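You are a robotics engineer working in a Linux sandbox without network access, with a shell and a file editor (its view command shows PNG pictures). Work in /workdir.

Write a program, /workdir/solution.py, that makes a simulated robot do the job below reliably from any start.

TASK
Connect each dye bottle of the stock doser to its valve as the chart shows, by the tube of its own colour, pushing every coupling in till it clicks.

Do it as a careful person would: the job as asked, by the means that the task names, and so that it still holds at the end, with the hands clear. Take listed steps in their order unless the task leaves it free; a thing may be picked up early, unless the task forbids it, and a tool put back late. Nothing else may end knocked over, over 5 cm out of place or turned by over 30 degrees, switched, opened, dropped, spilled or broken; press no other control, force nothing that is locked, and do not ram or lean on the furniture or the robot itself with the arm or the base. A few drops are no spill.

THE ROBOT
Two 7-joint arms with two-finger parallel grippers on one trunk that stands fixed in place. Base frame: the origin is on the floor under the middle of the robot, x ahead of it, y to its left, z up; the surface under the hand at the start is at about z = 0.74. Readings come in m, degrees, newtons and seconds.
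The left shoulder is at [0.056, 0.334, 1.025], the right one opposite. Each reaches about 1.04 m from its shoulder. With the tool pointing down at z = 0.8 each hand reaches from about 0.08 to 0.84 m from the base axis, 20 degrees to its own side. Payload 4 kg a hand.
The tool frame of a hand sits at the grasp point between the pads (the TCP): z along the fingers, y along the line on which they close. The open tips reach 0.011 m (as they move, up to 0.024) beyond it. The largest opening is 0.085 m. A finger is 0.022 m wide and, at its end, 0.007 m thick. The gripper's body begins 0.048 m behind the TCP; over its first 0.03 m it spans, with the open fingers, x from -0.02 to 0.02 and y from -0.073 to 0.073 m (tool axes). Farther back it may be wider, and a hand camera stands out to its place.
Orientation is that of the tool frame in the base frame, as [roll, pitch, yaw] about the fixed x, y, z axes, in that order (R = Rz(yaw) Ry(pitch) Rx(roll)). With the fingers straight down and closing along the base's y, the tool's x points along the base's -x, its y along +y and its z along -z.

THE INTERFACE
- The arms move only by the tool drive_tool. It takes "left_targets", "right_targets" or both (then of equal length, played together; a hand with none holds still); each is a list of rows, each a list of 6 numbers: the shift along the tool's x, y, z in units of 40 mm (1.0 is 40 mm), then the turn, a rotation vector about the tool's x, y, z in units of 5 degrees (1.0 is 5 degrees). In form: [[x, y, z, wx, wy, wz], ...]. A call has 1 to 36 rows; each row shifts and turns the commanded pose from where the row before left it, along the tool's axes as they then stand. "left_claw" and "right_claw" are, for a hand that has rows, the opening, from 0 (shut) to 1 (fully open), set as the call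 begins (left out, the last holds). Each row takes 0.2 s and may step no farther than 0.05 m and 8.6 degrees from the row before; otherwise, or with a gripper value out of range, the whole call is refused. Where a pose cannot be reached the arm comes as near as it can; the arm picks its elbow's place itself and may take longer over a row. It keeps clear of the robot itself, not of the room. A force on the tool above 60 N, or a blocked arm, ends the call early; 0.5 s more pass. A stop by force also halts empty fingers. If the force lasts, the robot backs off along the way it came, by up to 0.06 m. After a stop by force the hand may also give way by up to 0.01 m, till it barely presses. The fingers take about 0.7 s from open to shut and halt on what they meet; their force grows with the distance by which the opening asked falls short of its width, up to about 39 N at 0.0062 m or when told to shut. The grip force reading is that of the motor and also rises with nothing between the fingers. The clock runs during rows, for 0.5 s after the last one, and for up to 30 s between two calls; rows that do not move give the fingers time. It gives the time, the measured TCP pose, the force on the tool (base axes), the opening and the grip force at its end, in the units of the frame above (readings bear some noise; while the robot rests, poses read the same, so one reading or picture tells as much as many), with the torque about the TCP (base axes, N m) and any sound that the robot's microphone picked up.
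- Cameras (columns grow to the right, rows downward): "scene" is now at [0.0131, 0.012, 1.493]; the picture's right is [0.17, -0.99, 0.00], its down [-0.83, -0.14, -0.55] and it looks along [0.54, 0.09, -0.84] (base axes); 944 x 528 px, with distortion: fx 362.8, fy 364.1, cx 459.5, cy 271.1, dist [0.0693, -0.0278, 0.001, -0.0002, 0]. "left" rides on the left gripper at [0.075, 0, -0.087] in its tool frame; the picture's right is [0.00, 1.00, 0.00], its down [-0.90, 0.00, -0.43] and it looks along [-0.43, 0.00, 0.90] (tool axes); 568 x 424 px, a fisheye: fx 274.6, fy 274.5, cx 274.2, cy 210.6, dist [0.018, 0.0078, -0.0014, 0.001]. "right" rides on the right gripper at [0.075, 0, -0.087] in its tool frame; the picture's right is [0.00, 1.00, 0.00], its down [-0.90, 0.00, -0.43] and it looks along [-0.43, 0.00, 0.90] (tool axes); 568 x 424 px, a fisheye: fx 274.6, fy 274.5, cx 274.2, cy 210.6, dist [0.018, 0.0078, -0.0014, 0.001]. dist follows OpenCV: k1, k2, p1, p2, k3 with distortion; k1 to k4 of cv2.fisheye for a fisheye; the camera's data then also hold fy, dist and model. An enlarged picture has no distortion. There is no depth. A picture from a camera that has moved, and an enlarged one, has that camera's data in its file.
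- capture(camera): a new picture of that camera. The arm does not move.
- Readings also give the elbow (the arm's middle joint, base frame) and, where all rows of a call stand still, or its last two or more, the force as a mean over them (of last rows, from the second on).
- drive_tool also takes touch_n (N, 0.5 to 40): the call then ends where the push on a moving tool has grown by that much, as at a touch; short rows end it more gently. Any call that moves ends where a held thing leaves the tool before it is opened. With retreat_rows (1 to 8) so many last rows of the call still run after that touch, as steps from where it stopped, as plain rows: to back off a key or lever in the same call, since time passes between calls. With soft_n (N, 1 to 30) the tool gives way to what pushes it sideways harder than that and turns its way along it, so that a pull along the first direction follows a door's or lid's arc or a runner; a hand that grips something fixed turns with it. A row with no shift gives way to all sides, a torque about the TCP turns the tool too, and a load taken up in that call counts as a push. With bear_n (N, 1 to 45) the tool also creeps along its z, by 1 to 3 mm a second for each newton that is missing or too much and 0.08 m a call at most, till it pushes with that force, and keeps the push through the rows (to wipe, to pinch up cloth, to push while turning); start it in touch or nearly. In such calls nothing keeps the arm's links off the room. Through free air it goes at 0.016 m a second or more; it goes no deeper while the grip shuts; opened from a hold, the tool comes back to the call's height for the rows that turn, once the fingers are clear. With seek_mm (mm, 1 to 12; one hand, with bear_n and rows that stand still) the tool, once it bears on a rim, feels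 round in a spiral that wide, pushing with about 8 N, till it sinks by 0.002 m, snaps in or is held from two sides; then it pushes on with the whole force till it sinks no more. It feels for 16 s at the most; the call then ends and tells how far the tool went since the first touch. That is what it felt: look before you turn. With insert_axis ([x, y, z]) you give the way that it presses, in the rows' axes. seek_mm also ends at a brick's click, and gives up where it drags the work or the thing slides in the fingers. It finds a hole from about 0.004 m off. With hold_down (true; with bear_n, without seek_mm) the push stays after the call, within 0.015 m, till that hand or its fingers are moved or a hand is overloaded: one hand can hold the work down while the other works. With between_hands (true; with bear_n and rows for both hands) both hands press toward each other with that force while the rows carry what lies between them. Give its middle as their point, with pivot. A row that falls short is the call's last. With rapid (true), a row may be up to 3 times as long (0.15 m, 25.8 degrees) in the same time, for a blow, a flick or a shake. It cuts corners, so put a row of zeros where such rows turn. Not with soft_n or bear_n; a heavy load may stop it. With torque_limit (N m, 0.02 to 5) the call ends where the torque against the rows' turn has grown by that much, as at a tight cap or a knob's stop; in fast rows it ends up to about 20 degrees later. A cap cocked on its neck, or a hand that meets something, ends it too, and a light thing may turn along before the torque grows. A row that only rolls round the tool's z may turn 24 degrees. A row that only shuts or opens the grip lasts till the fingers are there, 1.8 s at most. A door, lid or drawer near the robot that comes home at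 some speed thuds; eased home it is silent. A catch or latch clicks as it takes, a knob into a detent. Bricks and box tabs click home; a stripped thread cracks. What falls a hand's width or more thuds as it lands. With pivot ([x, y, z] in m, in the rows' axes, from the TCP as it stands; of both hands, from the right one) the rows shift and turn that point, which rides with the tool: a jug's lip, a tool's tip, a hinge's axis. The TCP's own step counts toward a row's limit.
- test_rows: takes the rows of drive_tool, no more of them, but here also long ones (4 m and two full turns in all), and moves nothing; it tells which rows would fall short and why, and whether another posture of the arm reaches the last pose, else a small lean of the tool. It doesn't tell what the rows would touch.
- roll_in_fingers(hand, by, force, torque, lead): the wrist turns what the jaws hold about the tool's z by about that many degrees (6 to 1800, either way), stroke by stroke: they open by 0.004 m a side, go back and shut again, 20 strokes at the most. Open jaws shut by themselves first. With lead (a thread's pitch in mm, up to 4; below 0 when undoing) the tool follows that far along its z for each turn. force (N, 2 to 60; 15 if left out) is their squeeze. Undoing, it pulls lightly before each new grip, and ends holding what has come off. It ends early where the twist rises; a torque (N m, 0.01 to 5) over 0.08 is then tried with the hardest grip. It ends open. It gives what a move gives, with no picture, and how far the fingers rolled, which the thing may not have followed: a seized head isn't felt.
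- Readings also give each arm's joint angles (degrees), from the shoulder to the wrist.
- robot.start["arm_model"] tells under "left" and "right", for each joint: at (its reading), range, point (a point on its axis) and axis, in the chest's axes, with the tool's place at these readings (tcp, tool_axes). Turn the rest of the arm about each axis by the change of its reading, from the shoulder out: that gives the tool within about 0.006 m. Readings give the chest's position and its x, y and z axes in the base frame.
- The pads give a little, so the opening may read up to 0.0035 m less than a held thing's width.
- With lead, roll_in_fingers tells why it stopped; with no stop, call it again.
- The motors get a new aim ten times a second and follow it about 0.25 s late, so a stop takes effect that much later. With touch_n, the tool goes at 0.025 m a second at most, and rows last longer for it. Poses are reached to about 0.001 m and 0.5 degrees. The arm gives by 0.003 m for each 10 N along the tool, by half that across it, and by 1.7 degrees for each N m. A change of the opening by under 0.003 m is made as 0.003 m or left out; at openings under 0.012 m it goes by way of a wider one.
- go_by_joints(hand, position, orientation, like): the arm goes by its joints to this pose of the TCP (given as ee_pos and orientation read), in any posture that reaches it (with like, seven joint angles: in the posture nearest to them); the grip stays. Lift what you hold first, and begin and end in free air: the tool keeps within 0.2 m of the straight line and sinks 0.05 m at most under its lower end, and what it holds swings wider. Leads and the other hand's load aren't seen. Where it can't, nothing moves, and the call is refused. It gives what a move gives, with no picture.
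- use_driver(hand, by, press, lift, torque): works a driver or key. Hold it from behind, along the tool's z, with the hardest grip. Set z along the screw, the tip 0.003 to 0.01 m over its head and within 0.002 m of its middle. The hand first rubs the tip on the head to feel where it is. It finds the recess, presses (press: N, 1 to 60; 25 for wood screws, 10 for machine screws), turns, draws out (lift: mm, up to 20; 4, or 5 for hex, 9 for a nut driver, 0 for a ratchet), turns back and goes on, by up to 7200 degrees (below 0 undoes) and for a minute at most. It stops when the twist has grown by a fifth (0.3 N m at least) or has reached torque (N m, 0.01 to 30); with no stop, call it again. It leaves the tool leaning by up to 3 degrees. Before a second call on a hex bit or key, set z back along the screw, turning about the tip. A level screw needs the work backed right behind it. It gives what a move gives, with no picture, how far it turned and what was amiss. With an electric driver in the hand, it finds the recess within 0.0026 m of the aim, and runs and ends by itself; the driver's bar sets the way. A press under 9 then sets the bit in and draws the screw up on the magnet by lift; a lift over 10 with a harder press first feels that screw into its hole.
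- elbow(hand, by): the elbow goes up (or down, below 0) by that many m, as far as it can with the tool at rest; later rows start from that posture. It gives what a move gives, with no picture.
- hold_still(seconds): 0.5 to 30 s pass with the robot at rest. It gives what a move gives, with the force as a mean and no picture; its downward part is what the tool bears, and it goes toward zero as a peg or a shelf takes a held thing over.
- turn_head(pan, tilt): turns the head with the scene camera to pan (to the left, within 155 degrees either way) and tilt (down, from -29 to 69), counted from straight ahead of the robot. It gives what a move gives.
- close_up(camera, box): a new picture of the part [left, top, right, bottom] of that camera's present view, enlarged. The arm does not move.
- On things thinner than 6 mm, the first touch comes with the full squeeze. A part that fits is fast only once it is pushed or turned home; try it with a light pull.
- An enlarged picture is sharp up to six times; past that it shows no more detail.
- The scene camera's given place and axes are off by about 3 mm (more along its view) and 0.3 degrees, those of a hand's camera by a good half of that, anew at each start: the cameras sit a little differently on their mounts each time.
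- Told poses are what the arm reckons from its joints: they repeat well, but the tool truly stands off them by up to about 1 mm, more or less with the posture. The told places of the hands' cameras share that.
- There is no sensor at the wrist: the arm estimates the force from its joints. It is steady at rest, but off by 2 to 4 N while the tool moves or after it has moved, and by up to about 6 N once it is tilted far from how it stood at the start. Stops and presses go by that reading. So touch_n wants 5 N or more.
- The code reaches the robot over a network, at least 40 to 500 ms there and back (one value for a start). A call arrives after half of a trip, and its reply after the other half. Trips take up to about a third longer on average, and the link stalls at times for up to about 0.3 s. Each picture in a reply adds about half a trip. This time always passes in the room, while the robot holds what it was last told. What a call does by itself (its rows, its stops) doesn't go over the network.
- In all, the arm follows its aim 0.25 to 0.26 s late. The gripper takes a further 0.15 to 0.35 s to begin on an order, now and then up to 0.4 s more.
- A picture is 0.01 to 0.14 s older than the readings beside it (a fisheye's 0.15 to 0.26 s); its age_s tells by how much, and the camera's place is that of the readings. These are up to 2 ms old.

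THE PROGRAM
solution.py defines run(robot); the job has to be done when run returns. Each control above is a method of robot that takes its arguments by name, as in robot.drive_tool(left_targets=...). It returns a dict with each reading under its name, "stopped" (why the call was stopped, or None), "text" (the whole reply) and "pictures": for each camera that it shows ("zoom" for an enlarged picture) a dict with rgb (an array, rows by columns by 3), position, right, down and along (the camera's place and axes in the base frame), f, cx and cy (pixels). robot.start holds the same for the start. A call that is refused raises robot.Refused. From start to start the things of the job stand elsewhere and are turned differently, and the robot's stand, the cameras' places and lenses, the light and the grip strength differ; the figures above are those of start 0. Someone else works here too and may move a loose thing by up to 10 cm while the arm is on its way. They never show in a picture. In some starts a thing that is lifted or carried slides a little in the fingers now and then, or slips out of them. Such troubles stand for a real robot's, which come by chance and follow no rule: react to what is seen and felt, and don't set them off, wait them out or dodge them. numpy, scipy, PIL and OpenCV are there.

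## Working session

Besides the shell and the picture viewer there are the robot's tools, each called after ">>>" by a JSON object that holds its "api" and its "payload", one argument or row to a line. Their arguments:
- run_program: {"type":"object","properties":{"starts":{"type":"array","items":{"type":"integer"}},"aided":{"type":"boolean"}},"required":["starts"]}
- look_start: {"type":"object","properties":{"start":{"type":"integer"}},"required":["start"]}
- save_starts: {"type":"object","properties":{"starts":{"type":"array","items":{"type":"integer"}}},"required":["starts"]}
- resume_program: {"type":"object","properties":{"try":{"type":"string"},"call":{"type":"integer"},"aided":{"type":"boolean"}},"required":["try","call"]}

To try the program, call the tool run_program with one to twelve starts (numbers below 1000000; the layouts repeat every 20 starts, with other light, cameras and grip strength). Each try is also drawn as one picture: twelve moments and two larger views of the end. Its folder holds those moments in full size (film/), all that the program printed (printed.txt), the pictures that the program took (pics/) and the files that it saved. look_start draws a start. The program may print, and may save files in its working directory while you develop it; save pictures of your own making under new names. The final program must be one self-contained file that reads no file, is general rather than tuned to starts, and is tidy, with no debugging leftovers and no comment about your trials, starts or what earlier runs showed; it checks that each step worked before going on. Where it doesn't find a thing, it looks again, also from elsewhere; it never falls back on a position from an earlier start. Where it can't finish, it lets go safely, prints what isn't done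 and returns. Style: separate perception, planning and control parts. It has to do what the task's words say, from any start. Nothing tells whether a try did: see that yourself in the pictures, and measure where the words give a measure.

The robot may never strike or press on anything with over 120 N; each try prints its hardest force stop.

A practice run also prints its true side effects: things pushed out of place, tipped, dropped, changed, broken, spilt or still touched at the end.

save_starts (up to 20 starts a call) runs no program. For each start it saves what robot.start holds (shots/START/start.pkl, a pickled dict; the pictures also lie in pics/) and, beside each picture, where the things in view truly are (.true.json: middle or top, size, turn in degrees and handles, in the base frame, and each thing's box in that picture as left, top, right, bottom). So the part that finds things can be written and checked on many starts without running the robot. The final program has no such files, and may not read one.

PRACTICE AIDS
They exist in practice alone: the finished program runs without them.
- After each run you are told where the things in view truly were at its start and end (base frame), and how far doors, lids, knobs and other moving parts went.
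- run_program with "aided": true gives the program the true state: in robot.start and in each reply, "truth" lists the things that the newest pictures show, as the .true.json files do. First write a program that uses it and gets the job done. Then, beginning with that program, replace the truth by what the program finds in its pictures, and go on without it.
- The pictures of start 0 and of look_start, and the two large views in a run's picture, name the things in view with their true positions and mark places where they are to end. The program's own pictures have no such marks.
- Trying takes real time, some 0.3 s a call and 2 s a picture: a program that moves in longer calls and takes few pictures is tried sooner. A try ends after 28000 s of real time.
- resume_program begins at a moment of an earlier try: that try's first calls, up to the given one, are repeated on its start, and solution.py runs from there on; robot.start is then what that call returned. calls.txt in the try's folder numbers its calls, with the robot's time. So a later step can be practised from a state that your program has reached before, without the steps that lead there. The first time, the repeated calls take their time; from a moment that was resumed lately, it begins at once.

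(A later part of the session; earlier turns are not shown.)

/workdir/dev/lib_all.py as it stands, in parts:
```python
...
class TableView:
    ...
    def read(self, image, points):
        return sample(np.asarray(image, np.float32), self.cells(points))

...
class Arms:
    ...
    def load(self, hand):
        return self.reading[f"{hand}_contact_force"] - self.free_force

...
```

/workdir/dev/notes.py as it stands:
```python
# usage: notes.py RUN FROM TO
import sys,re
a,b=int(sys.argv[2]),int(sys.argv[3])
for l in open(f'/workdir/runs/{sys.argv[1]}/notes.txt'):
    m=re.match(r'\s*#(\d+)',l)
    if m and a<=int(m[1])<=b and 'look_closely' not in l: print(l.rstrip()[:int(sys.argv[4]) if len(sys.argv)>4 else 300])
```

```bash
cd /workdir && cat src/f_ctl.py src/d_see.py && diff dev/src_020/g_job.py src/g_job.py | head -200
```

```text
# ----------------------------------------------------------------------------------------------
# Control
# ----------------------------------------------------------------------------------------------

class Arms:
    """Moves the hands along poses, and keeps the latest readings."""

    def __init__(self, robot):
        self.robot, self.reading = robot, robot.start
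        self.headings = dict.fromkeys(SIDES, 0.0)
        self.reach = {hand: Reach(robot.start, hand) for hand in SIDES}
        self.free_force, self.clicked = np.zeros(3), False

    def note(self, reading):
        self.reading = reading
        self.clicked |= any(sound in reading["text"] for sound in ("snap", "click"))
        return reading

    def axes(self, hand):
        return Rotation.from_euler("xyz", self.reading[f"{hand}_orientation"],
                                   degrees=True).as_matrix()

    def pose(self, hand):
        axes, last = self.axes(hand), self.headings[hand]
        heading = last + wrap(heading_of(axes[:, 1]) - 90 - last)
        lean, roll = np.degrees(np.arcsin([axes[:, 2] @ unit(heading), axes[2, 1]]))
        return Pose(np.array(self.reading[f"{hand}_ee_pos"], float), heading, lean, roll)

    def width(self, hand):
        return self.reading[f"{hand}_width"]

    def holds(self, hand):
        return self.reading[f"{hand}_grip_force"] > 8 and self.width(hand) > 0.002

    def tare(self, hand):
        """Count the hand's load, and listen for a click, from here on."""
        self.free_force, self.clicked = np.array(self.reading[f"{hand}_contact_force"]), False

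    def load(self, hand):
        return self.reading[f"{hand}_contact_force"] - self.free_force

    def _rows(self, hand, path, most_turn=8.0):
        position, axes, rows = self.pose(hand).position, self.axes(hand), []
        for pose in path:
            turn = Rotation.from_matrix(axes.T @ pose.axes).as_rotvec(degrees=True)
            parts = int(np.linalg.norm(turn) / most_turn) + 1
            rows.append(np.r_[(pose.position - position) @ axes / 0.04, turn / parts / 5].tolist())
            rows += [[0.0, 0.0, 0.0, *rows[-1][3:]]] * (parts - 1)
            position, axes = pose.position, pose.axes
        return rows

    def drive(self, hand, rows, opening=None, **options):
        if opening is not None:
            options[f"{hand}_claw"] = float(opening / FULL_OPENING)
        return self.note(self.robot.drive_tool(**{f"{hand}_targets": rows}, **options))

    def rest(self):
        self.note(self.robot.hold_still(seconds=0.5))

    def reaches(self, hand, poses):
        if not self.reach[hand].allows(poses):
            return False
        rows = self._rows(hand, sweep([self.pose(hand), *poses], 0.25, 45.0), 180.0)
        return "every row is in reach" in self.robot.test_rows(**{f"{hand}_targets": rows})["text"]

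    def go(self, hand, *poses, step=0.035, turn=6.5, opening=None, **options):
        """Move through the poses until something stops the hand; gives the last reply."""
        path = sweep([self.pose(hand), *poses], step, turn)
        for first in range(0, len(path), 24):
            part = path[first:first + 24]
            reply = self.drive(hand, self._rows(hand, part)[:36], opening, **options)
            self.headings[hand] = (self.headings[hand] + part[-1].heading) / 2
            self.headings[hand] = self.pose(hand).heading
            if reply["stopped"] or np.linalg.norm(self.pose(hand).position
                                                  - part[-1].position) > 0.012:
                break
        return reply

    def move(self, hand, *poses, **options):
        """Move through the poses in free air, and check that the hand arrived."""
        for path in (poses, poses[-1:]):
            stopped = self.go(hand, *path, **options)["stopped"]
            if stopped:
                raise Trouble(f"the {hand} arm was stopped: {stopped}")
            now = self.pose(hand)
            if (np.linalg.norm(now.position - poses[-1].position) < 0.002
                    and abs(now.heading - poses[-1].heading) < 1.0):
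                return
        if np.linalg.norm(now.position - poses[-1].position) > 0.008:
            raise Trouble(f"the {hand} hand did not reach its goal")

    def grip(self, hand, opening):
        self.drive(hand, [[0.0] * 6] * 2, opening)

    def nudge(self, hand, shift, lean=0.0, pivot=(0.0, 0.0, 0.0)):
        """Shift the commanded pose by one short row, and lean it about a point of the tool."""
        return self.drive(hand, [np.r_[shift @ self.axes(hand) / 0.04, 0, -lean / 5, 0].tolist()],
                          pivot=[float(value) for value in pivot])

    def feel_for_hole(self, hand, way):
        self.drive(hand, [[0.0] * 6], bear_n=10, seek_mm=6,
                   insert_axis=(way @ self.axes(hand)).tolist())

    def bear_down(self, hand, force):
        """Press down on what the hand touches, and keep pressing while the other hand works."""
        self.drive(hand, [[0.0] * 6] * 6, bear_n=force, hold_down=True,
                   insert_axis=(-UP @ self.axes(hand)).tolist())

    def settle(self, hand):
        """Bring a hand that is high in free air to its waiting place, with the elbow out."""
        goal = parking(hand)
        orientation = Rotation.from_matrix(goal.axes).as_euler("xyz", degrees=True)
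        self.note(self.robot.go_by_joints(hand=hand, position=goal.position.tolist(),
                                          orientation=orientation.tolist(), like=PARKED_JOINTS))
        self.headings[hand] = goal.heading

    def park(self, hand, **options):
        """Lift a hand and take it to its waiting place; False if something stops it."""
        pose, goal = self.pose(hand), parking(hand)
        raised = pose.raised_to(max(pose.position[2], HOVER_Z))
        back = unit(heading_of(goal.position - raised.position))
        if self.go(hand, raised, raised.moved(0.04 * back + 0.06 * UP), goal, **options)["stopped"]:
            return False
        if (np.abs(np.subtract(self.reading[f"{hand}_joint angles"], PARKED_JOINTS)).max() > 60
                or level_distance(self.pose(hand).position, goal.position) > 0.02):
            self.settle(hand)
        return True


class Eyes:
    """Takes pictures, and corrects the cameras' told places."""

    def __init__(self, robot, arms):
        self.robot, self.arms = robot, arms
        self.offsets = {camera: np.zeros(3) for camera in ("scene", *SIDES)}
        self.overview = None

    def _picture(self, camera, data):
        axes = np.eye(3) if camera == "scene" else self.arms.axes(camera)
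        return Picture(data, axes @ self.offsets[camera])

    def look(self, camera):
        self.arms.rest()
        return self._picture(camera, self.robot.capture(camera=camera)["pictures"][camera])

    def zoom(self, camera, box):
        return self._picture(camera, self.robot.close_up(camera=camera, box=box)["pictures"]["zoom"])

    def turn_head(self, pan, tilt):
        self.arms.note(self.robot.turn_head(pan=pan, tilt=tilt))
        self.overview = self.look("scene")

    def zoom_scene(self, points):
        return self.zoom("scene", self.overview.box(points))

    def zoom_fingers(self, hand, box=(194, 200, 354, 360)):
        """A picture along the fingers, by which the hand's camera is also centred anew."""
        self.arms.rest()
        picture, pose = self.zoom(hand, list(box)), self.arms.pose(hand)
        aside = camera_aside(picture, pose)
        self.offsets[hand][1] += aside
        picture.position += aside * pose.axes[:, 1]
        return picture


def camera_aside(picture, pose):
    """How far beside its told place a hand camera stands, from the symmetry of the fingers."""
    step = 0.0002
    across, along = span(-0.045, 0.045, step), span(-0.004, FINGER_TIP, step)
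    patch = picture.colours(pose.world(grid([PAD_HALF_WIDTH], across, along)))
    patch = np.log(patch.max(-1) + 10).reshape(len(across), -1)
    slope = np.clip(ndimage.gaussian_filter(patch, 1.5, order=(1, 0)), -0.05, 0.05)
    middle, reach = len(across) // 2, int(0.038 / step)
    shifts = np.arange(-30, 31)
    windows = [slope[middle + shift - reach:middle + shift + reach + 1] for shift in shifts]
    return -step * shifts[np.argmin([(window * window[::-1]).sum() for window in windows])]


def read_hold(picture, pose, hold, colour):
    """How far a held coupling lies ahead of where it is thought to be, and how far its pin dips.

    Three edges cross its middle line: tube to ferrule, ferrule to body, and body to pin.
    The play of the camera's mount shows as a small shift with an opposite dip; that is taken off.
    """
    edges = np.array([(-0.022, TUBE_RADIUS), (-0.014, FERRULE_RADIUS), (0.0132, 0.0075)])
    level = Rotation.from_euler("y", -hold.lean, degrees=True).as_matrix() * (-1, 1, -1)

    def points(along, aside, up):
        return pose.world(hold.offset + np.stack([along, aside, up], -1) @ level)

    line = picture.project(points(*grid(span(-0.045, 0.045, 0.0001), span(-0.0012, 0.0012, 0.0004),
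                                        [0.005]).T)).reshape(-1, 7, 2)
    rgb = np.log(sample(picture.rgb, line).mean(1) + 12)
    grey = rgb.min(-1) - (colour != "black") * rgb.max(-1)
    slope = ndimage.gaussian_filter1d(grey, 4, order=1) * 10
    ahead, dip = grid(span(-0.012, 0.012, 0.0002), np.radians(span(-24, 24, 1))).T[..., None]
    along = ahead + edges[:, 0] * np.cos(dip) + edges[:, 1] * np.sin(dip)
    up = edges[:, 1] * np.cos(dip) - edges[:, 0] * np.sin(dip)
    steps = np.interp(picture.project(points(along, 0 * up, up))[..., 1], line[:, 3, 1], slope)
    best = np.argmax(np.tanh(steps * (1, -1, 1) / 0.6).sum(1))
    ahead, dip = ahead[best, 0], np.degrees(dip[best, 0])
    play = np.clip(ahead, -0.004, 0.004)
    return ahead - 0.75 * play, 0.85 * (dip + 450 * play)


3c3
<     ROUNDS = 26
---
>     ROUNDS = 30
132c132
<             if self.setbacks[slot] < 3:
---
>             if self.setbacks[slot] < 4:
142d141
<                 self.setbacks[step.key] += 0.4 if step.slot else 2.0
144c143
<                 self.setbacks[step.key] += 1.5 if step.slot else 3.0
---
>                 self.setbacks[step.key] += 1.1
145a145
>             self.setbacks[step.key] += 0.4 if isinstance(step.piece, Coupling) else 2.0
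166c166
<         height, refusals = self.arms.pose(hand).position[2], 0
---
>         height, setbacks, refusals = self.arms.pose(hand).position[2], self.setbacks[step.key], 0
168c168
<             if refusals > 5 or grasp.cost > 3.3 + min(self.setbacks[step.key], 4):
---
>             if refusals > 5 or grasp.cost > 3.3 + min(setbacks, 4):
180c180,192
<         close = self.look_closely(hand, seen, poses)
---
>         close, coupling = self.look_closely(hand, seen, poses), None
>         if isinstance(seen, Coupling):
>             coupling = close.coupling_like(seen)
>             if coupling is None:
>                 raise Trouble(f"the {seen.colour} coupling is not where it was seen")
>             handles = coupling_handles(coupling, close)
>         else:
>             handles = tube_handles(close.pieces_like(seen, 0.03))
>         grasp = self.choose_grasp(
>             hand, step, ranked_grasps(close, handles, heading, self.failed_grasps, coupling))
>         self.pick(hand, grasp)
>         hold = hold_at(self.arms.pose(hand), coupling or grasp.handle.piece)
>         self.held = step, hold
182,184d193
<             grasp = self.choose_grasp(hand, step, ranked_grasps(
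<                 close, tube_handles(close.pieces_like(seen, 0.03)), heading, self.failed_grasps))
<             self.pick(hand, grasp, grasp.handle.piece, seen)
186,193c195
<             return
<         coupling = close.coupling_like(seen)
<         if coupling is None:
<             raise Trouble(f"the {seen.colour} coupling is not where it was seen")
<         grasp = self.choose_grasp(hand, step, ranked_grasps(
<             close, coupling_handles(coupling, close), heading, self.failed_grasps, coupling))
<         hold = self.pick(hand, grasp, coupling, seen)
<         if not direct:
---
>         elif not direct:
198c200
<             self.plug_in(hand, coupling.colour, step.slot, hold)
---
>             self.plug_in(hand, step, hold)
204,206c206,208
<     def pick(self, hand, grasp, piece, seen):
<         """Shut the fingers on a grasp's handle; gives how the piece sits in them."""
<         arms, handle = self.arms, grasp.handle
---
>     def pick(self, hand, grasp):
>         """Shut the fingers on a grasp's handle."""
>         arms, piece = self.arms, grasp.handle.piece
208c210
<         self.failed_grasps.append(handle.piece.centre)
---
>         self.failed_grasps.append(piece.centre)
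212c214
<         if arms.pose(hand).local(handle.piece.centre)[2] > FINGER_TIP + 0.0005:
---
>         if arms.pose(hand).local(piece.centre)[2] > FINGER_TIP + 0.0005:
215c217
<         if not -0.0035 < arms.width(hand) - 2 * handle.radius < 0.0012:
---
>         if not -0.0035 < arms.width(hand) - 2 * grasp.handle.radius < 0.0012:
218,220d219
<         hold = hold_at(arms.pose(hand), piece)
<         self.held = seen, hold, pose.heading
<         return hold
234,235c233,234
<         piece, hold, _ = self.held
<         for place in resting_places(piece, self.scene, self.doser, self.table, near, headings):
---
>         step, hold = self.held
>         for place in resting_places(step, self.scene, self.doser, self.table, near, headings):
246c245
<         raise Trouble(f"there is no place to lay the {piece.colour} tube's end")
---
>         raise Trouble(f"there is no place to lay the {step.piece.colour} tube's end")
256,257c255
<             piece, hold, _ = self.held
<             pose = arms.pose(hand)
---
>             piece, pose = self.held[0].piece, arms.pose(hand)
282,284c280
<         ahead, dip, _ = read_hold(picture, self.arms.pose(hand), hold, colour)
<         share = 1.0 if abs(ahead) > 0.003 or abs(dip) > 4 else 0.5
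<         return picture, hold.corrected(share * ahead, share * dip)
---
>         return picture, hold.corrected(*read_hold(picture, self.arms.pose(hand), hold, colour))
286c282
<     def plug_in(self, hand, colour, slot, hold):
---
>     def plug_in(self, hand, step, hold):
288c284
<         arms = self.arms
---
>         arms, colour, slot = self.arms, step.piece.colour, step.slot
291c287
<         self.held = self.held[0], hold, self.held[2]
---
>         self.held = step, hold
295c291
<         arms.move(hand, socket_pose(doser, slot, hold, AIM_GAP), step=0.009)
---
>         arms.move(hand, *hop(arms.pose(hand), socket_pose(doser, slot, hold, AIM_GAP)), step=0.009)
297,303c293,295
<         if not self.enter(hand, doser, slot, hold):
<             arms.go(hand, socket_pose(doser, slot, hold, VIEW_GAP), step=0.003)
<             raise Trouble(f"the {colour} coupling missed its socket")
<         self.held = None
<         self.push_home(hand, slot, hold, self.PUSH_FORCE,
<                        gap_at(doser, arms.pose(hand), hold) - SEATED_GAP + 0.008)
<         self.plugged[slot] = colour
---
>         if self.enter(hand, doser, slot, hold):
>             self.push_home(hand, hold, self.PUSH_FORCE)
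>         self.leave_in(hand, slot, gap_at(self.doser, arms.pose(hand), hold) < LODGED_GAP)
312c304
<         return gap_at(doser, arms.pose(hand), hold) < ENTERED_GAP + 0.003
---
>         return gap_at(doser, arms.pose(hand), hold) < ENTERED_GAP + 0.007
314,315c306,307
<     def push_home(self, hand, slot, hold, most_force, most_travel):
<         """Push along the pin till it clicks, or else note where the coupling stands unseated.
---
>     def push_home(self, hand, hold, most_force):
>         """Push along the pin till it clicks, or will go no farther.
321c313
<         start, force, push, lean = arms.pose(hand).position, np.zeros(3), 0.0, 0.0
---
>         force, push, lean = np.zeros(3), 0.0, 0.0
329c321
<                     or (arms.pose(hand).position - start) @ ahead > most_travel):
---
>                     or gap_at(self.doser, arms.pose(hand), hold) < SEATED_GAP - 0.01):
332,335c324,337
<         if arms.clicked:
<             self.unseated.pop(slot, None)
<         else:
<             self.unseated[slot] = arms.pose(hand).world(hold.offset)
---
> 
>     def leave_in(self, hand, slot, unclicked_too):
>         """Note that the held coupling is in its socket, or else draw it back for a new try."""
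>         arms, (step, hold), pose = self.arms, self.held, self.arms.pose(hand)
>         self.unseated.pop(slot, None)
>         self.plugged.pop(slot, None)
>         if not arms.clicked and not unclicked_too:
>             back = VIEW_GAP - gap_at(self.doser, pose, hold)
>             arms.go(hand, pose.moved(back * self.doser.axes[1]), step=0.003)
>             if arms.holds(hand):
>                 raise Trouble(f"the {step.piece.colour} coupling did not go home")
>         self.plugged[slot], self.held = step.piece.colour, None
>         if not arms.clicked:
>             self.unseated[slot] = pose.world(hold.offset)
351a354
>         end = self.scene.plugged[slot]
360c363,365
<                 self.push_home(hand, slot, REAR_HOLD, self.HARD_PUSH_FORCE, 0.026)
---
>                 self.held = Step(end, end.centre, (), self.scene.partner(end)), REAR_HOLD
>                 self.push_home(hand, REAR_HOLD, self.HARD_PUSH_FORCE)
>                 self.leave_in(hand, slot, False)
363d367
<         self.release(hand)
365a370
>         self.let_go(hand)
```

```bash
cd /workdir && python dev/t_herr.py '021_*' | head -90; cat dev/t_herr.py; ls dev
```

```text
import re,glob,sys,numpy as np
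R=[]
for d in sorted(glob.glob('/workdir/runs/'+sys.argv[1])):
    L=open(d+'/notes.txt').read().split('\n')
    for i,l in enumerate(L):
        m=re.search(r'#(\d+).*check_hold\[(\w+) H\(.*?\) (\w+)\].*geo err\((.*?)\) new err\((.*?)\) read \[(.*?)\]',l)
        if not m: continue
        p=lambda s:[float(re.sub('[a-z]','',x)) for x in s.split(',')]
        g,n=p(m[4]),p(m[5]); rd=list(map(float,m[6].split()))
        nxt=' '.join(L[i+1:i+7]); seek='first touch' in nxt.split('push_home')[0]; pk=re.search(r'peak(\d+) gap(\S+) (\w+)',nxt)
        # tip height error: believed - true
        tip=lambda e:e[2]-33*np.sin(np.radians(e[4]))+33*np.sin(np.radians(90-e[3]))
        R.append((d[-7:],m[1],m[2][0],m[3],g[0],g[2],90-g[3],rd[0]*1e3,rd[1],rd[2],n[0],n[2],n[4]-(90-n[3]),tip(g),tip(n),seek,pk[1] if pk else '',pk[3] if pk else ''))
for r in R:
    if r[15] or abs(r[8])>2 or abs(r[6])>2 or abs(r[14])>1.5 or r[17]!='click': print('%s #%s %s %-6s geo a%5.1f z%5.1f truedip%3.0f | read a%5.1f d%3.0f q%.2f | new a%5.1f z%5.1f d%3.0f | tip %5.1f -> %5.1f seek=%s %s %s'%r)
A=np.array([r[4:15] for r in R],float); print(len(R),'mean',A.mean(0).round(2),'\nstd',A.std(0).round(2))
print('----')
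K=np.array([not(r[0]=='start29' and r[1] in('397','423')) for r in R]); A=A[K]; S=np.array([r[2]=='l' for r in R])[K]
X=np.c_[A[:,3],A[:,4],np.ones(len(A))]
for name,y in (('true ahead',-A[:,0]),('true dip',A[:,2]),('true z',-A[:,1]),('tip',-A[:,9])):
    w=np.linalg.lstsq(X,y,rcond=None)[0]; e=y-X@w; print(name,w.round(2),'std',y.std().round(2),'->',e.std().round(2),'max',np.abs(e).max().round(1),'left mean',e[S].mean().round(2))
for sh in (.5,.6,.7,.8,1): e=A[:,2]-sh*A[:,4]; print(sh,e.std().round(2),np.abs(e).max().round(1))
base.py
brief.py
build.sh
calls.py
debug_tail.py
ld.py
lib_all.py
looks.py
meas.py
montage.py
notes.py
resume.py
sheet.py
slips.py
src_020
sv.py
t_all.py
t_black.py
t_cal.py
t_close.py
t_coup.py
t_cross.py
t_depth.py
t_doser.py
t_drift.py
t_feat.py
t_grasp.py
t_herr.py
t_hold.py
t_hold2.py
t_lay.py
t_plan.py
t_push.py
t_reach.py
t_rows.py
t_scene.py
t_steps.py
tile.py
tri.pyTraceback (most recent call last):
  File "/workdir/dev/t_herr.py", line 13, in <module>
    R.append((d[-7:],m[1],m[2][0],m[3],g[0],g[2],90-g[3],rd[0]*1e3,rd[1],rd[2],n[0],n[2],n[4]-(90-n[3]),tip(g),tip(n),seek,pk[1] if pk else '',pk[3] if pk else ''))
                                                                         ~~^^^
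IndexError: list index out of range
```

```bash
cd /workdir && cat dev/debug_tail.py && python dev/notes.py 021_start45 0 130 260
```

```text
# ---------------- development only ----------------
import pickle as _pk, traceback as _tb, time as _time
_LOG = []
class _Proxy:
    def __init__(s, robot):
        s._r = robot; s.start = robot.start; s.Refused = robot.Refused; s.n = 0; s.truth = []; s._d = None
    def __getattr__(s, name):
        def call(**kw):
            try:
                r = getattr(s._r, name)(**kw)
            except s.Refused as e:
                _LOG.append((name, kw, e.args)); print('REFUSED', name, e); raise
            s.n += 1
            q = {k: v for k, v in r.items() if k != 'pictures'}
            q['pictures'] = {c: {k: v for k, v in p.items() if k != 'rgb'} for c, p in (r.get('pictures') or {}).items()}
            _LOG.append((name, kw, q))
            if r.get('truth'):
                s.truth = r['truth']
                for t in s.truth:
                    if t['name'] == 'stock doser' and (t['centre'], t['yaw']) != getattr(s, '_d', None):
                        s._d = t['centre'], t['yaw']; _note(f'  #{s.n} doser truth {s._d}')
            if name in ('drive_tool', 'go_by_joints'):
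                ex = [l for l in r['text'].split('\n') if not l.startswith(('left', 'right', 'chest', 'head', 'time'))]
                if ex or r['stopped']: _note(f'  #{s.n} t={r["time_s"]} {r["stopped"]} {ex}')
            return r
        return call
_NOTES = []
def _note(t): _NOTES.append(t)
def _fmt(x):
    if isinstance(x, Piece): return f'{x.colour}({x.centre[0]:.3f},{x.centre[1]:.3f},{x.centre[2]:.4f},{x.heading:.0f},{x.dip:.0f},s{getattr(x,"score",0):.2f})'
    if isinstance(x, Grasp): return f'G(r{x.handle.radius*1e3:.1f},d{(FINGER_TIP-x.pose.local(x.handle.piece.centre)[2])*1e3:.1f},l{x.pose.lean:.0f},r{x.pose.roll:.0f},o{x.opening*1e3:.0f},c{x.cost:.2f})'
    if isinstance(x, Hold): return f'H({x.offset[0]*1e3:.1f},{x.offset[2]*1e3:.1f},{x.lean:.1f})'
    if isinstance(x, Pose): return f'P({x.position[0]:.4f},{x.position[1]:.4f},{x.position[2]:.4f},{x.heading:.1f},{x.lean:.1f})'
    if isinstance(x, list) and x and isinstance(x[0], Grasp): return f'{len(x)}x' + _fmt(x[0])
    if isinstance(x, (list, tuple)): return '[' + ' '.join(map(_fmt, x)) + ']'
    if isinstance(x, Picture): return 'pic'
    if isinstance(x, CloseView): return 'close'
    if isinstance(x, Step): return f'<{x.key[-1]} {_fmt(x.piece)} {x.slot}>'
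    if isinstance(x, Doser): return f'D({x.x:.4f},{x.y:.4f},{x.heading:.2f})'
    if isinstance(x, np.ndarray): return str(np.round(x, 4))
    if isinstance(x, float): return f'{x:.4g}'
    return str(x)
def _trace(cls, name, after=None):
    f = getattr(cls, name)
    def g(self, *a, **k):
        n0 = _P.n
        if name in ('do', 'press_home'):
            _STATES[n0] = dict(doser=(self.doser.x, self.doser.y, self.doser.heading), links=self.links, plugged=dict(self.plugged), unseated=dict(self.unseated), table=self.table, offsets={k: v.copy() for k, v in self.eyes.offsets.items()}, setbacks=Counter(self.setbacks), failed=list(self.failed_grasps))
        try:
            r = f(self, *a, **k)
        except Trouble as e:
            _note(f'#{n0}-{_P.n} {name}{_fmt(a)} TROUBLE {e} ' + (after(self, a, None) if after else '')); raise
        _note(f'#{n0}-{_P.n} {name}{_fmt(a)} -> {_fmt(r)} ' + (after(self, a, r) if after else ''))
        return r
    setattr(cls, name, g)
_STATES = {}
def _err(c):
    T = [t for t in _P.truth if t['name'] == c.colour + ' coupling']
    if not T: return ''
    t = min(T, key=lambda t: level_distance(t['centre'], c.at(0.0115))); e = (c.at(0.0115) - t['centre']) * 1e3
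    return f'err({e@unit(c.heading):.1f},{e@unit(c.heading+90):.1f},{e[2]:.1f},tilt{t["tilt"]:.0f},dip{c.dip:.0f})'
def _hand(self, a, r):
    h = a[0]; R = self.arms.reading
    return f'{_fmt(self.arms.pose(h))} w{R[h+"_width"]} g{R[h+"_grip_force"]} F{R[h+"_contact_force"]} t{R["time_s"]}'
def _holderr(self, a, r):
    if not r: return ''
    P = self.arms.pose(a[0]); f = lambda H: _err(Piece(a[2], P.world(H.offset), P.heading, H.lean - P.lean))
    return f'geo {f(a[1])} new {f(r[1])} read {_fmt(read_hold(r[0], P, a[1], a[2]))}'
def _pushes(self, a, r):
    out = []; u = unit(self.doser.heading)
    for n, kw, q in _LOG[::-1]:
        if 'pivot' not in kw: break
        out.append(-(np.array(q[a[0] + '_contact_force']) - self.arms.free_force) @ u)
    return f'n{len(out)} peak{max(out):.0f} gap{1e3*gap_at(self.doser, self.arms.pose(a[0]), a[1]):.1f} {"click" if self.arms.clicked else "NOCLICK"}'
for _n, _a in dict(
        find_doser=lambda s, a, r: _fmt(s.doser),
        measure_doser=lambda s, a, r: _fmt(s.doser) + _fmt(list(s.eyes.offsets.values())) + str([(t["centre"], t["yaw"]) for t in _P.truth if t["name"] == "stock doser"]),
        survey=lambda s, a, r: f'plugged {sorted(s.scene.plugged)} ' + ' '.join(_fmt(c) + f'L{len(s.scene.traces[c])}' for c in s.scene.loose) if s.scene else '',
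        choose_grasp=None, check_hold=_holderr, push_home=_pushes, do=None, look_closely=None,
        choose_hand=None, pick=lambda s, a, r: _hand(s, a, r) + ' ' + _err(a[1].handle.piece), carry=_hand, lay_down=_hand, plug_in=_hand, enter=_hand, leave_in=_hand, withdraw=_hand, hold_doser=_hand, press_home=None, let_go=_hand).items():
    if hasattr(Job, _n): _trace(Job, _n, _a)
_run = run
def run(robot):
    global _P
    _P = _Proxy(robot); t = _time.process_time()
    try:
        _run(_P)
    except Exception:
        _tb.print_exc(); print('CRASH')
    finally:
        _note(f'cpu {_time.process_time()-t:.0f}')
        if type(robot).__name__ != 'Replay':
            _pk.dump(({k: v for k, v in robot.start.items() if k != 'pictures'}, _LOG), open('log.pkl', 'wb'))
            _pk.dump(_STATES, open('states.pkl', 'wb'))
            open('notes.txt', 'w').write('\n'.join(_NOTES) + '\n')
  #1 doser truth ([0.564, 0.069, 0.812], -92.0)
#2-6 find_doser[] -> None D(0.5064,0.0719,-2.11)
#6-14 measure_doser[] -> None D(0.5042,0.0712,-3.05)[[-0.0022 -0.0007  0.    ] [ 0.     -0.0002  0.    ] [0.     0.0022 0.    ]][]
#14-15 survey[] -> None plugged [] red(0.250,0.184,0.7485,92,0,s1.49)L104 red(0.284,0.185,0.7485,92,0,s1.48)L104 yellow(0.322,-0.048,0.7485,-92,0,s1.42)L104 yellow(0.357,-0.050,0.7485,-94,0,s1.39)L104 blue(0.357,0.259,0.7485,89,0,s1.45)L104 blue(0.391,0.258,0.
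#15-16 choose_hand[<plug black(0.428,-0.041,0.7485,-89,0,s1.21) -0.1135>] -> [right [P(0.4876,-0.0403,0.8650,-89.2,0.0) P(0.4285,-0.1111,0.8650,-89.2,0.0) P(0.3676,-0.0419,0.8650,-89.2,0.0)] True]
#26-27 choose_grasp[right <plug black(0.428,-0.041,0.7485,-89,0,s1.21) -0.1135> 287xG(r8.5,d5.5,l12,r0,o26,c0.47)] -> G(r8.5,d4.0,l12,r0,o24,c0.52)
#27-31 pick[right G(r8.5,d4.0,l12,r0,o24,c0.52)] -> None P(0.4281,-0.0350,0.7685,-88.1,12.1) w0.0168 g38.0 F[0.9, 0.5, 2.2] t71.4 err(-2.0,-2.0,0.5,tilt90,dip0)
#31-32 carry[right P(0.4222,-0.0381,0.7930,-3.0,12.1)] -> None P(0.4210,-0.0381,0.7924,-3.5,12.3) w0.0168 g38.3 F[1.3, -0.4, 0.3] t80.3
#32-34 check_hold[right H(0.7,20.3,12.1) black] -> [pic H(0.7,20.3,10.4)] geo err(-1.7,-0.2,-0.1,tilt91,dip-0) new err(-1.7,-0.2,0.2,tilt91,dip-2) read [0 -1.7]
  #36 t=88.6 stopped in row 11 (right hand): the force on the tool changed by as much as was asked; the commanded pose now lies on the row's line, as far along as the tool got ["stopped in row 11 (right hand): the force on the tool changed by as much as was as
  #37 t=92.1 stopped in row 1 (right hand): it sank and bears again, or is held from two sides; the commanded pose is now the measured one ['the right tool went since the first touch: [0.0155, -0.0013, 0.0007]', 'stopped in row 1 (right hand): it sank and bear
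#35-37 enter[right D(0.5027,0.0717,-3.05) -0.1135 H(0.7,20.3,10.4)] -> True P(0.4678,-0.0402,0.7940,-2.7,9.1) w0.0168 g38.9 F[-1.5, -0.7, -1.0] t92.1
  #46 t=102.0 None ['heard: snap']
#37-47 push_home[right H(0.7,20.3,10.4) 27] -> None n10 peak17 gap-28.9 click
#47-47 leave_in[right -0.1135 True] -> None P(0.4803,-0.0408,0.7936,-2.5,8.5) w0.0168 g38.5 F[-3.8, 1.7, -1.8] t103.1
#31-48 plug_in[right <plug black(0.428,-0.041,0.7485,-89,0,s1.21) -0.1135> H(0.7,20.3,12.1)] -> None P(0.4803,-0.0408,0.7935,-2.5,8.6) w0.0264 g0.0 F[-0.4, -0.9, -0.4] t105.2
#16-48 do[<plug black(0.428,-0.041,0.7485,-89,0,s1.21) -0.1135> right [P(0.4876,-0.0403,0.8650,-89.2,0.0) P(0.4285,-0.1111,0.8650,-89.2,0.0) P(0.3676,-0.0419,0.8650,-89.2,0.0)] True] -> None
#48-50 withdraw[right] -> None P(0.3972,-0.4786,1.0196,-45.2,0.0) w0.0852 g0.1 F[0.0, 0.9, 1.2] t129.3
#50-51 survey[] -> None plugged [-0.1135] red(0.250,0.184,0.7485,92,0,s1.49)L104 red(0.284,0.185,0.7485,92,0,s1.48)L104 yellow(0.322,-0.048,0.7485,-92,0,s1.42)L104 yellow(0.356,-0.050,0.7485,-90,0,s1.38)L104 blue(0.357,0.258,0.7485,89,0,s1.47)L104 blue(0.392,0
#51-52 choose_hand[<plug black(0.391,-0.068,0.7485,-76,0,s1.23) 0.054>] -> [left [P(0.4487,-0.0526,0.8650,-75.5,0.0) P(0.4081,-0.1354,0.8650,-75.5,0.0) P(0.3325,-0.0826,0.8650,-75.5,0.0)] True]
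#62-63 choose_grasp[left <plug black(0.391,-0.068,0.7485,-76,0,s1.23) 0.054> 398xG(r8.5,d4.0,l2,r0,o26,c0.56)] -> G(r8.5,d4.0,l2,r0,o26,c0.56)
#63-67 pick[left G(r8.5,d4.0,l2,r0,o26,c0.56)] -> None P(0.3888,-0.0661,0.7693,-75.7,2.0) w0.0168 g39.2 F[0.3, 1.0, 1.2] t156.4 err(0.1,-0.9,0.7,tilt88,dip5)
#67-68 carry[left P(0.4320,0.1291,0.7925,-3.0,7.0)] -> None P(0.4313,0.1290,0.7924,-2.9,7.0) w0.0168 g38.4 F[0.1, 2.0, 0.5] t169.8
#68-70 check_hold[left H(-0.2,19.6,7.0) black] -> [pic H(-1.0,19.7,3.0)] geo err(-0.3,-0.8,0.0,tilt93,dip0) new err(0.4,-0.8,0.8,tilt93,dip-4) read [0.00075 -3.953]
  #72 t=177.5 stopped in row 8 (left hand): the force on the tool changed by as much as was asked; the commanded pose now lies on the row's line, as far along as the tool got ["stopped in row 8 (left hand): the force on the tool changed by as much as was asked
  #73 t=181.2 stopped in row 1 (left hand): it sank and bears again, or is held from two sides; the commanded pose is now the measured one ['the left tool went since the first touch: [0.0133, -0.0009, 0.0016]', 'stopped in row 1 (left hand): it sank and bears 
#71-73 enter[left D(0.5062,0.0707,-3.05) 0.054 H(-1.0,19.7,3.0)] -> True P(0.4746,0.1266,0.7947,-3.3,1.4) w0.0168 g38.8 F[-0.4, 1.5, 0.8] t181.2
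#73-84 push_home[left H(-1.0,19.7,3.0) 27] -> None n11 peak28 gap-16.4 NOCLICK
#84-85 leave_in[left 0.054 False] TROUBLE the black coupling did not go home P(0.4390,0.1303,0.7967,-3.6,1.4) w0.0168 g39.1 F[1.1, 1.7, 0.1] t197.2
#67-85 plug_in[left <plug black(0.391,-0.068,0.7485,-76,0,s1.23) 0.054> H(-0.2,19.6,7.0)] TROUBLE the black coupling did not go home P(0.4390,0.1303,0.7967,-3.6,1.4) w0.0168 g39.1 F[1.1, 1.7, 0.1] t197.2
#52-85 do[<plug black(0.391,-0.068,0.7485,-76,0,s1.23) 0.054> left [P(0.4487,-0.0526,0.8650,-75.5,0.0) P(0.4081,-0.1354,0.8650,-75.5,0.0) P(0.3325,-0.0826,0.8650,-75.5,0.0)] True] TROUBLE the black coupling did not go home
#86-87 carry[left P(0.4073,-0.0531,0.7802,-3.6,3.0)] -> None P(0.4077,-0.0534,0.7795,-3.2,2.8) w0.0168 g38.9 F[1.0, 0.6, 2.1] t211.1
#85-89 lay_down[left [0.4148 0.0314 0.7726] [-3.598]] -> None P(0.4074,-0.0531,0.7678,-3.7,3.2) w0.0264 g0.1 F[0.4, 2.1, 0.2] t214.5
#85-89 let_go[left] -> None P(0.4074,-0.0531,0.7678,-3.7,3.2) w0.0264 g0.1 F[0.4, 2.1, 0.2] t214.5
#89-91 withdraw[left] -> None P(0.4011,0.4809,1.0191,44.9,-0.2) w0.0852 g0.0 F[1.2, 1.6, 0.5] t243.3
#91-92 survey[] -> None plugged [-0.1135] red(0.250,0.184,0.7485,92,0,s1.49)L104 red(0.284,0.185,0.7485,92,0,s1.49)L104 yellow(0.322,-0.048,0.7485,-92,0,s1.41)L68 yellow(0.355,-0.050,0.7485,-94,0,s1.32)L25 blue(0.357,0.258,0.7485,88,0,s1.45)L57 blue(0.387,0.25
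#92-93 choose_hand[<plug black(0.412,-0.056,0.7485,-36,0,s1.22) 0.054>] -> [left [P(0.4472,-0.0070,0.8650,-35.5,0.0) P(0.4693,-0.0965,0.8650,-35.5,0.0) P(0.3775,-0.1047,0.8650,-35.5,0.0)] True]
#103-104 choose_grasp[left <plug black(0.412,-0.056,0.7485,-36,0,s1.22) 0.054> 434xG(r8.5,d6.8,l5,r0,o24,c0.50)] -> G(r8.5,d6.8,l5,r0,o24,c0.50)
#104-108 pick[left G(r8.5,d6.8,l5,r0,o24,c0.50)] -> None P(0.4091,-0.0565,0.7676,-34.9,5.3) w0.0168 g38.1 F[1.1, 0.7, 1.2] t270.1 err(1.3,-0.2,0.7,tilt83,dip7)
#108-109 carry[left P(0.4314,0.1292,0.7902,-3.0,12.3)] -> None P(0.4314,0.1292,0.7896,-3.3,12.0) w0.0168 g39.3 F[-0.5, 0.9, -0.2] t283.0
#109-111 check_hold[left H(0.4,17.5,12.3) black] -> [pic H(0.0,17.6,10.4)] geo err(1.3,-0.3,0.7,tilt90,dip0) new err(1.7,-0.3,1.1,tilt90,dip-2) read [0.0004 -1.938]
  #113 t=291.0 stopped in row 10 (left hand): the force on the tool changed by as much as was asked; the commanded pose now lies on the row's line, as far along as the tool got ["stopped in row 10 (left hand): the force on the tool changed by as much as was as
  #114 t=294.3 stopped in row 1 (left hand): it sank and bears again, or is held from two sides; the commanded pose is now the measured one ['the left tool went since the first touch: [0.0102, -0.0007, 0.0013]', 'stopped in row 1 (left hand): it sank and bears
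#112-114 enter[left D(0.5065,0.0707,-3.05) 0.054 H(0.0,17.6,10.4)] -> True P(0.4717,0.1265,0.7922,-2.7,9.9) w0.0168 g39.4 F[-0.3, -0.1, 0.0] t294.3
  #126 t=307.5 None ['heard: snap']
#114-127 push_home[left H(0.0,17.6,10.4) 27] -> None n13 peak21 gap-30.1 click
#127-127 leave_in[left 0.054 True] -> None P(0.4898,0.1256,0.7913,-3.0,9.5) w0.0168 g39.4 F[-4.1, 2.6, -1.8] t308.6
#108-128 plug_in[left <plug black(0.412,-0.056,0.7485,-36,0,s1.22) 0.054> H(0.4,17.5,12.3)] -> None P(0.4900,0.1256,0.7915,-2.9,9.3) w0.0264 g0.1 F[-0.5, 2.8, 0.6] t310.7
#93-128 do[<plug black(0.412,-0.056,0.7485,-36,0,s1.22) 0.054> left [P(0.4472,-0.0070,0.8650,-35.5,0.0) P(0.4693,-0.0965,0.8650,-35.5,0.0) P(0.3775,-0.1047,0.8650,-35.5,0.0)] True] -> None
#128-130 withdraw[left] -> None P(0.4000,0.4798,1.0194,44.9,-0.3) w0.0848 g0.0 F[0.3, 1.9, 0.3] t331.9
#130-131 survey[] -> None plugged [-0.1135, 0.054] red(0.250,0.184,0.7485,92,0,s1.49)L104 red(0.284,0.185,0.7485,92,0,s1.48)L104 yellow(0.322,-0.048,0.7485,-92,0,s1.42)L53 yellow(0.355,-0.050,0.7485,-94,0,s1.39)L104 blue(0.357,0.258,0.7485,89,0,s1.45)L104 blue
```

```bash
cd /workdir && cat > dev/t_enter.py <<'E'
import re,glob,sys,pickle,numpy as np
from scipy.spatial.transform import Rotation as Rot
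tot=0;ns=0;nn=0
for d in sorted(glob.glob('/workdir/runs/'+sys.argv[1])):
    try: L=open(d+'/notes.txt').read().split('\n')
    except: continue
    start,log=pickle.load(open(d+'/log.pkl','rb'))
    log=[x for x in log if isinstance(x[2],dict)]
    for i,l in enumerate(L):
        m=re.search(r'#(\d+)-(\d+) enter\[(\w+) D\((.*?)\) (\S+) H\((.*?)\)\]',l)
        if not m: continue
        a,b,h=int(m[1]),int(m[2]),m[3]
        D=list(map(float,m[4].split(',')));u=np.array([np.cos(np.radians(D[2])),np.sin(np.radians(D[2])),0]);v=np.array([-u[1],u[0],0])
        ch=[x for x in L[max(0,i-6):i] if 'check_hold' in x][-1]
        e=re.search(r'geo err\((.*?)\) new err\((.*?)\) read \[(.*?)\]',ch)
        pk=re.search(r'peak(\d+) gap(\S+) (\w+)',' '.join(L[i+1:i+4]))
        f0=np.array(log[a-1][2][h+'_contact_force']);p0=np.array(log[a-1][2][h+'_ee_pos'])
        s=''
        for n,kw,q in log[a:b]:
            f=np.array(q[h+'_contact_force'])-f0;p=np.array(q[h+'_ee_pos'])-p0
            s+=' | p%5.1f %4.1f %4.1f F%4.0f %3.0f %3.0f %s'%(p@u*1e3,p@v*1e3,p[2]*1e3,-f@u,f@v,f[2],'S' if q['stopped'] else ' ')
        tot+=1;seek=b-a>1;ns+=seek;bad=not pk or pk[3]!='click';nn+=bad
        if seek or bad or len(sys.argv)>2:
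            print(d[-2:],'#%3d'%a,h[0],'%7s'%m[5],m[6].ljust(15),(e[2] if e else '').ljust(30),s,pk.groups() if pk else '')
print(tot,'seek',ns,'noclick',nn)
E
python dev/t_enter.py '020_*'; python dev/t_enter.py '021_*'
```

```text
21 #121 l   0.158 -7.1,20.2,5.9   2.4,0.2,0.2,tilt94,dip-6        | p 13.2 -0.2  0.8 F   1   1   1 S | p 23.3  0.3  2.0 F   2   1   0 S ('26', '-35.2', 'click')
21 #433 l    0.21 1.3,17.3,5.2    -0.8,0.1,1.7,tilt98,dip-7       | p 11.4  0.6 -0.1 F   9   0   3   | p 21.0  0.7  0.5 F   0  -1   2 S ('23', '-31.4', 'click')
21 #497 l -0.1615 -4.7,20.3,3.0   3.6,-0.6,-0.5,tilt97,dip-9      | p 18.7 -0.4 -0.4 F   1  -1   2   
24 #118 r -0.0655 0.7,21.6,6.0    -2.1,1.1,0.3,tilt90,dip-1       | p 15.3 -0.5  0.9 F   6   1   6   | p 30.0 -2.0  1.4 F   1  -0   1 S ('25', '-30.7', 'click')
24 #198 l   0.106 0.4,16.3,11.4   1.1,0.7,0.8,tilt89,dip-1        | p 13.4 -0.7  2.1 F   7   3   2   | p 22.9  0.2  3.0 F   0  -1   0 S ('28', '-16.7', 'NOCLICK')
24 #335 l    0.21 -0.8,18.4,10.7  0.4,0.5,-0.1,tilt90,dip-1       | p 17.2  0.7  0.5 F  -3   1  -0   
26 # 74 r   0.054 -5.6,19.7,1.0   7.0,-0.5,-0.7,tilt97,dip-11     | p 17.9 -0.1  0.4 F   3  -2   0   ('28', '-13.7', 'NOCLICK')
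26 #141 r -0.0655 1.1,18.7,11.9   4.2,-0.4,0.2,tilt88,dip0        | p 18.8  0.6  1.4 F   3  -1  -1   ('31', '-29.6', 'NOCLICK')
26 #244 l   0.106 -3.5,19.3,3.8   4.4,0.1,-0.0,tilt94,dip-8       | p 13.3 -0.5 -0.5 F   1  -0   0 S | p 29.1  0.4 -1.6 F   2   1   0 S ('27', '-20.0', 'NOCLICK')
26 #305 r -0.2095 -2.5,18.9,9.1   4.0,-0.1,0.8,tilt90,dip-3       | p 12.1  0.4  0.4 F   2   1   2 S | p 22.0 -0.1  1.7 F   3   2   2 S 
29 #340 r -0.1615 1.2,17.8,14.3   1.5,0.3,-0.9,tilt84,dip2        | p 18.3 -1.1  1.6 F   1  -1   1   ('27', '-14.7', 'NOCLICK')
29 #426 r -0.1615 -3.4,17.3,4.1   2.1,-0.3,1.8,tilt89,dip-8       | p 15.9 -0.0  0.4 F   6  -1   0   ('27', '-4.2', 'NOCLICK')
29 #484 r -0.1615 0.8,16.8,11.6   -1.3,0.0,0.4,tilt91,dip-1       | p 18.2 -0.1  1.5 F   1   0  -0   ('28', '-26.9', 'NOCLICK')
32 #205 l   0.106 -3.8,19.8,8.7   0.7,0.1,-0.4,tilt90,dip-3       | p 14.4  0.5  0.1 F   1  -1  -0 S | p 24.6  0.5  1.5 F   1  -2  -0 S ('21', '-31.9', 'click')
32 #291 l    0.21 -3.9,20.1,8.7   0.1,0.6,0.2,tilt90,dip-3        | p 14.2 -0.4  0.1 F   7   1   2   | p 24.0 -0.2  1.1 F   2   1  -1 S ('19', '-31.7', 'click')
32 #516 l    0.21 -2.5,19.0,2.8   1.0,1.2,0.8,tilt96,dip-9        | p 14.6  0.1  0.0 F   1  -2   2 S | p 23.1 -0.1  1.2 F   1  -1   1 S ('23', '-32.1', 'click')
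37 #121 r -0.0655 0.3,21.3,11.5   -0.2,0.1,-4.2,tilt89,dip-0      | p 17.8  0.2  0.3 F  -0   1  -0   ('27', '-3.9', 'NOCLICK')
97 seek 9 noclick 11
40 #126 r -0.0655 -0.7,18.6,25.1  2.7,-0.0,-2.6,tilt89,dip13      | p 13.7 -0.1 -0.4 F   4   1  -1 S | p 15.3  1.6  6.0 F  10   3  -2   ('30', '-32.5', 'NOCLICK')
40 #193 r -0.0655 -0.7,18.6,23.7  3.2,0.1,-2.5,tilt90,dip12       | p 14.2  0.5 -0.1 F   1   0   0 S | p 16.5  4.1  5.4 F   7   2  -2   ('29', '-32.7', 'NOCLICK')
40 #653 l   0.158 -0.8,21.3,18.1  0.2,0.1,-0.7,tilt96,dip6        | p 13.6 -0.0  0.0 F   1  -1  -1 S | p 20.2  0.3 -6.7 F   2   0  -2 S 
41 #144 l   0.158 -6.0,21.9,10.6  -2.2,0.2,0.4,tilt90,dip-1       | p  8.4 -0.2  0.3 F  -3  -1  -1 S | p 24.4 -0.3  1.4 F  -3  -2  -0 S ('18', '-29.8', 'click')
41 #283 r -0.2095 1.4,18.8,13.9   -0.5,-0.1,-0.2,tilt87,dip2      | p 19.3 -0.4 -2.0 F   5  -1  -4   ('28', '-24.2', 'NOCLICK')
41 #349 l    0.21 -0.8,19.0,9.8   -1.4,-0.3,0.6,tilt91,dip-2      | p  8.8 -0.2  0.4 F  -1   1   0 S | p 19.6  0.2  1.8 F  -1  -1  -1 S ('19', '-31.2', 'click')
41 #390 l -0.1615 -0.3,18.1,8.0   -1.6,-0.6,0.2,tilt94,dip-4      | p 19.0  0.4  1.2 F   6   3   4   | p 25.4  0.9  2.1 F  -0   2   2 S 
45 # 35 r -0.1135 0.7,20.3,10.4   -1.7,-0.2,0.2,tilt91,dip-2      | p 12.8 -0.0  0.8 F  -0  -1  -1 S | p 28.2 -0.2  1.8 F   1  -1  -1 S ('17', '-28.9', 'click')
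45 # 71 l   0.054 -1.0,19.7,3.0   0.4,-0.8,0.8,tilt93,dip-4       | p  9.4  1.2  1.0 F   0  -0  -0 S | p 22.7  0.9  2.4 F   1  -1  -0 S ('28', '-16.4', 'NOCLICK')
45 #112 l   0.054 0.0,17.6,10.4   1.7,-0.3,1.1,tilt90,dip-2       | p  9.9  0.3  0.7 F   2  -0   0 S | p 20.3  0.2  2.2 F   0  -2  -2 S ('21', '-30.1', 'click')
45 #151 r -0.0655 -0.4,18.6,11.1  -2.6,0.1,0.5,tilt90,dip-1       | p 13.3  0.9  1.0 F   1  -1  -2 S | p 28.4  0.6  1.9 F   1  -1   0 S ('20', '-28.3', 'click')
45 #188 l   0.158 -1.4,20.3,6.0   0.0,-0.5,-0.2,tilt90,dip-1      | p 18.6 -0.0  0.4 F   7   2   3   | p 24.0 -0.1  0.5 F  -0   1  -1 S ('22', '-27.1', 'click')
45 #224 l   0.106 -0.3,18.4,10.1  2.2,-0.3,1.0,tilt90,dip-2       | p  9.7  0.5  1.1 F  -0   1   2 S | p 20.2  0.1  3.0 F  -1   0  -1 S ('22', '-30.7', 'click')
45 #265 l -0.2095 -1.2,19.0,13.7  0.7,-1.0,0.0,tilt87,dip2        | p 19.5 -0.1  1.0 F   5   1   2   | p 25.3  0.4  0.9 F  -0   0   0 S ('28', '-23.8', 'NOCLICK')
45 #375 l    0.21 0.3,19.0,10.4   2.7,-0.5,1.0,tilt90,dip-2       | p 10.2  0.3  0.7 F   1  -0   0 S | p 25.5  0.1  1.5 F   1  -0  -1 S ('21', '-30.1', 'click')
47 # 36 r -0.1135 -0.1,18.5,10.1  -2.9,0.2,-0.2,tilt90,dip-2      | p 11.2 -0.4  0.6 F   1  -1   3 S | p 21.7 -0.6  2.1 F   2  -0  -0 S ('29', '-15.8', 'NOCLICK')
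47 # 79 r -0.1135 1.8,18.1,8.1    -3.3,-0.1,1.9,tilt87,dip1       | p  8.8  0.1  0.6 F  -0  -0  -1 S | p 20.5 -0.1  3.0 F   1  -1  -1 S ('24', '-26.0', 'click')
47 #228 r -0.0655 0.5,17.5,10.6   -3.0,-0.0,0.3,tilt90,dip-1      | p 11.7 -1.1  0.4 F   1   1  -2 S | p 27.3 -0.5  1.1 F   2  -1  -2 S ('24', '-26.8', 'click')
47 #422 r -0.2095 -0.2,16.6,8.5   -2.0,-0.2,1.3,tilt93,dip-4      | p 11.4 -0.3  1.1 F   2   1   0 S | p 27.3 -0.1  2.3 F  -1   1   1 S ('19', '-27.9', 'click')
47 #600 r -0.1615 0.8,17.2,12.0   -2.8,-0.3,0.4,tilt89,dip-1      | p 11.8  1.1  0.8 F   0   0   0 S | p 22.5  0.4  2.4 F   1  -1   0 S 
49 # 74 r   0.054 0.2,18.8,13.4   2.4,-0.7,-0.3,tilt86,dip2       | p 21.7  0.5  1.2 F   4   3  -0   ('28', '-24.1', 'NOCLICK')
49 #139 r -0.0655 -0.0,17.4,11.0  1.2,-1.1,1.3,tilt91,dip-1       | p 13.9  0.1  0.9 F   1   1  -1 S | p 30.5 -0.1  2.5 F   1   1   0 S ('23', '-32.7', 'click')
49 #176 r   0.158 -0.1,18.6,11.0  2.0,-0.1,0.9,tilt90,dip-1       | p 14.4 -0.6  0.2 F   1   0   2 S | p 28.8 -0.3  1.4 F   1   1  -2 S ('19', '-35.7', 'click')
49 #403 l    0.21 0.8,18.3,13.2   0.4,0.0,-0.2,tilt90,dip2        | p 21.8  0.6  0.0 F   1   1  -5   
51 #403 r -0.1615 1.9,17.5,5.6    0.2,0.4,0.4,tilt89,dip-1        | p 10.7  0.7  0.7 F   3   3   3 S | p 21.0  1.5  3.1 F   2   1  -2 S 
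51 #442 r -0.1615 0.3,18.3,8.3    0.3,-0.5,1.6,tilt92,dip-4       | p  9.6  0.1  1.1 F  -2   1  -0 S | p 22.9 -0.1  2.7 F  -3  -1  -1 S 
53 #239 l   0.106 0.4,18.2,10.0   0.4,-1.7,-0.0,tilt90,dip-2      | p  9.7 -0.3  0.2 F  -1   1  -1 S | p 20.3 -0.2  1.8 F  -0  -0  -3 S ('16', '-28.6', 'click')
53 #367 l    0.21 -0.4,19.8,10.5  0.1,-1.6,0.2,tilt89,dip-1       | p 11.6 -0.1  0.3 F   0   1  -2 S | p 22.2 -0.7  1.7 F  -1   1   0 S ('20', '-30.4', 'click')
58 #305 l   0.106 -0.8,18.8,11.2  -2.9,0.3,-0.7,tilt90,dip-1      | p 19.2  1.0  1.0 F   5   0   1   | p 26.2 -0.1  0.8 F   0  -1  -4 S ('25', '-28.8', 'click')
59 #119 r   0.054 -0.6,18.4,11.9  -0.7,-0.6,0.3,tilt88,dip0       | p 11.8  0.1  0.5 F  -0   0   0 S | p 26.9  0.0  0.7 F   2  -1  -1 S ('20', '-33.1', 'click')
59 #396 r -0.1615 0.3,17.3,11.8   -0.4,-0.1,1.0,tilt89,dip-0      | p 11.1  0.4  0.8 F   2   1  -1 S | p 27.0  0.7  2.0 F   3   1  -1 S ('24', '-29.6', 'click')
96 seek 28 noclick 13
```

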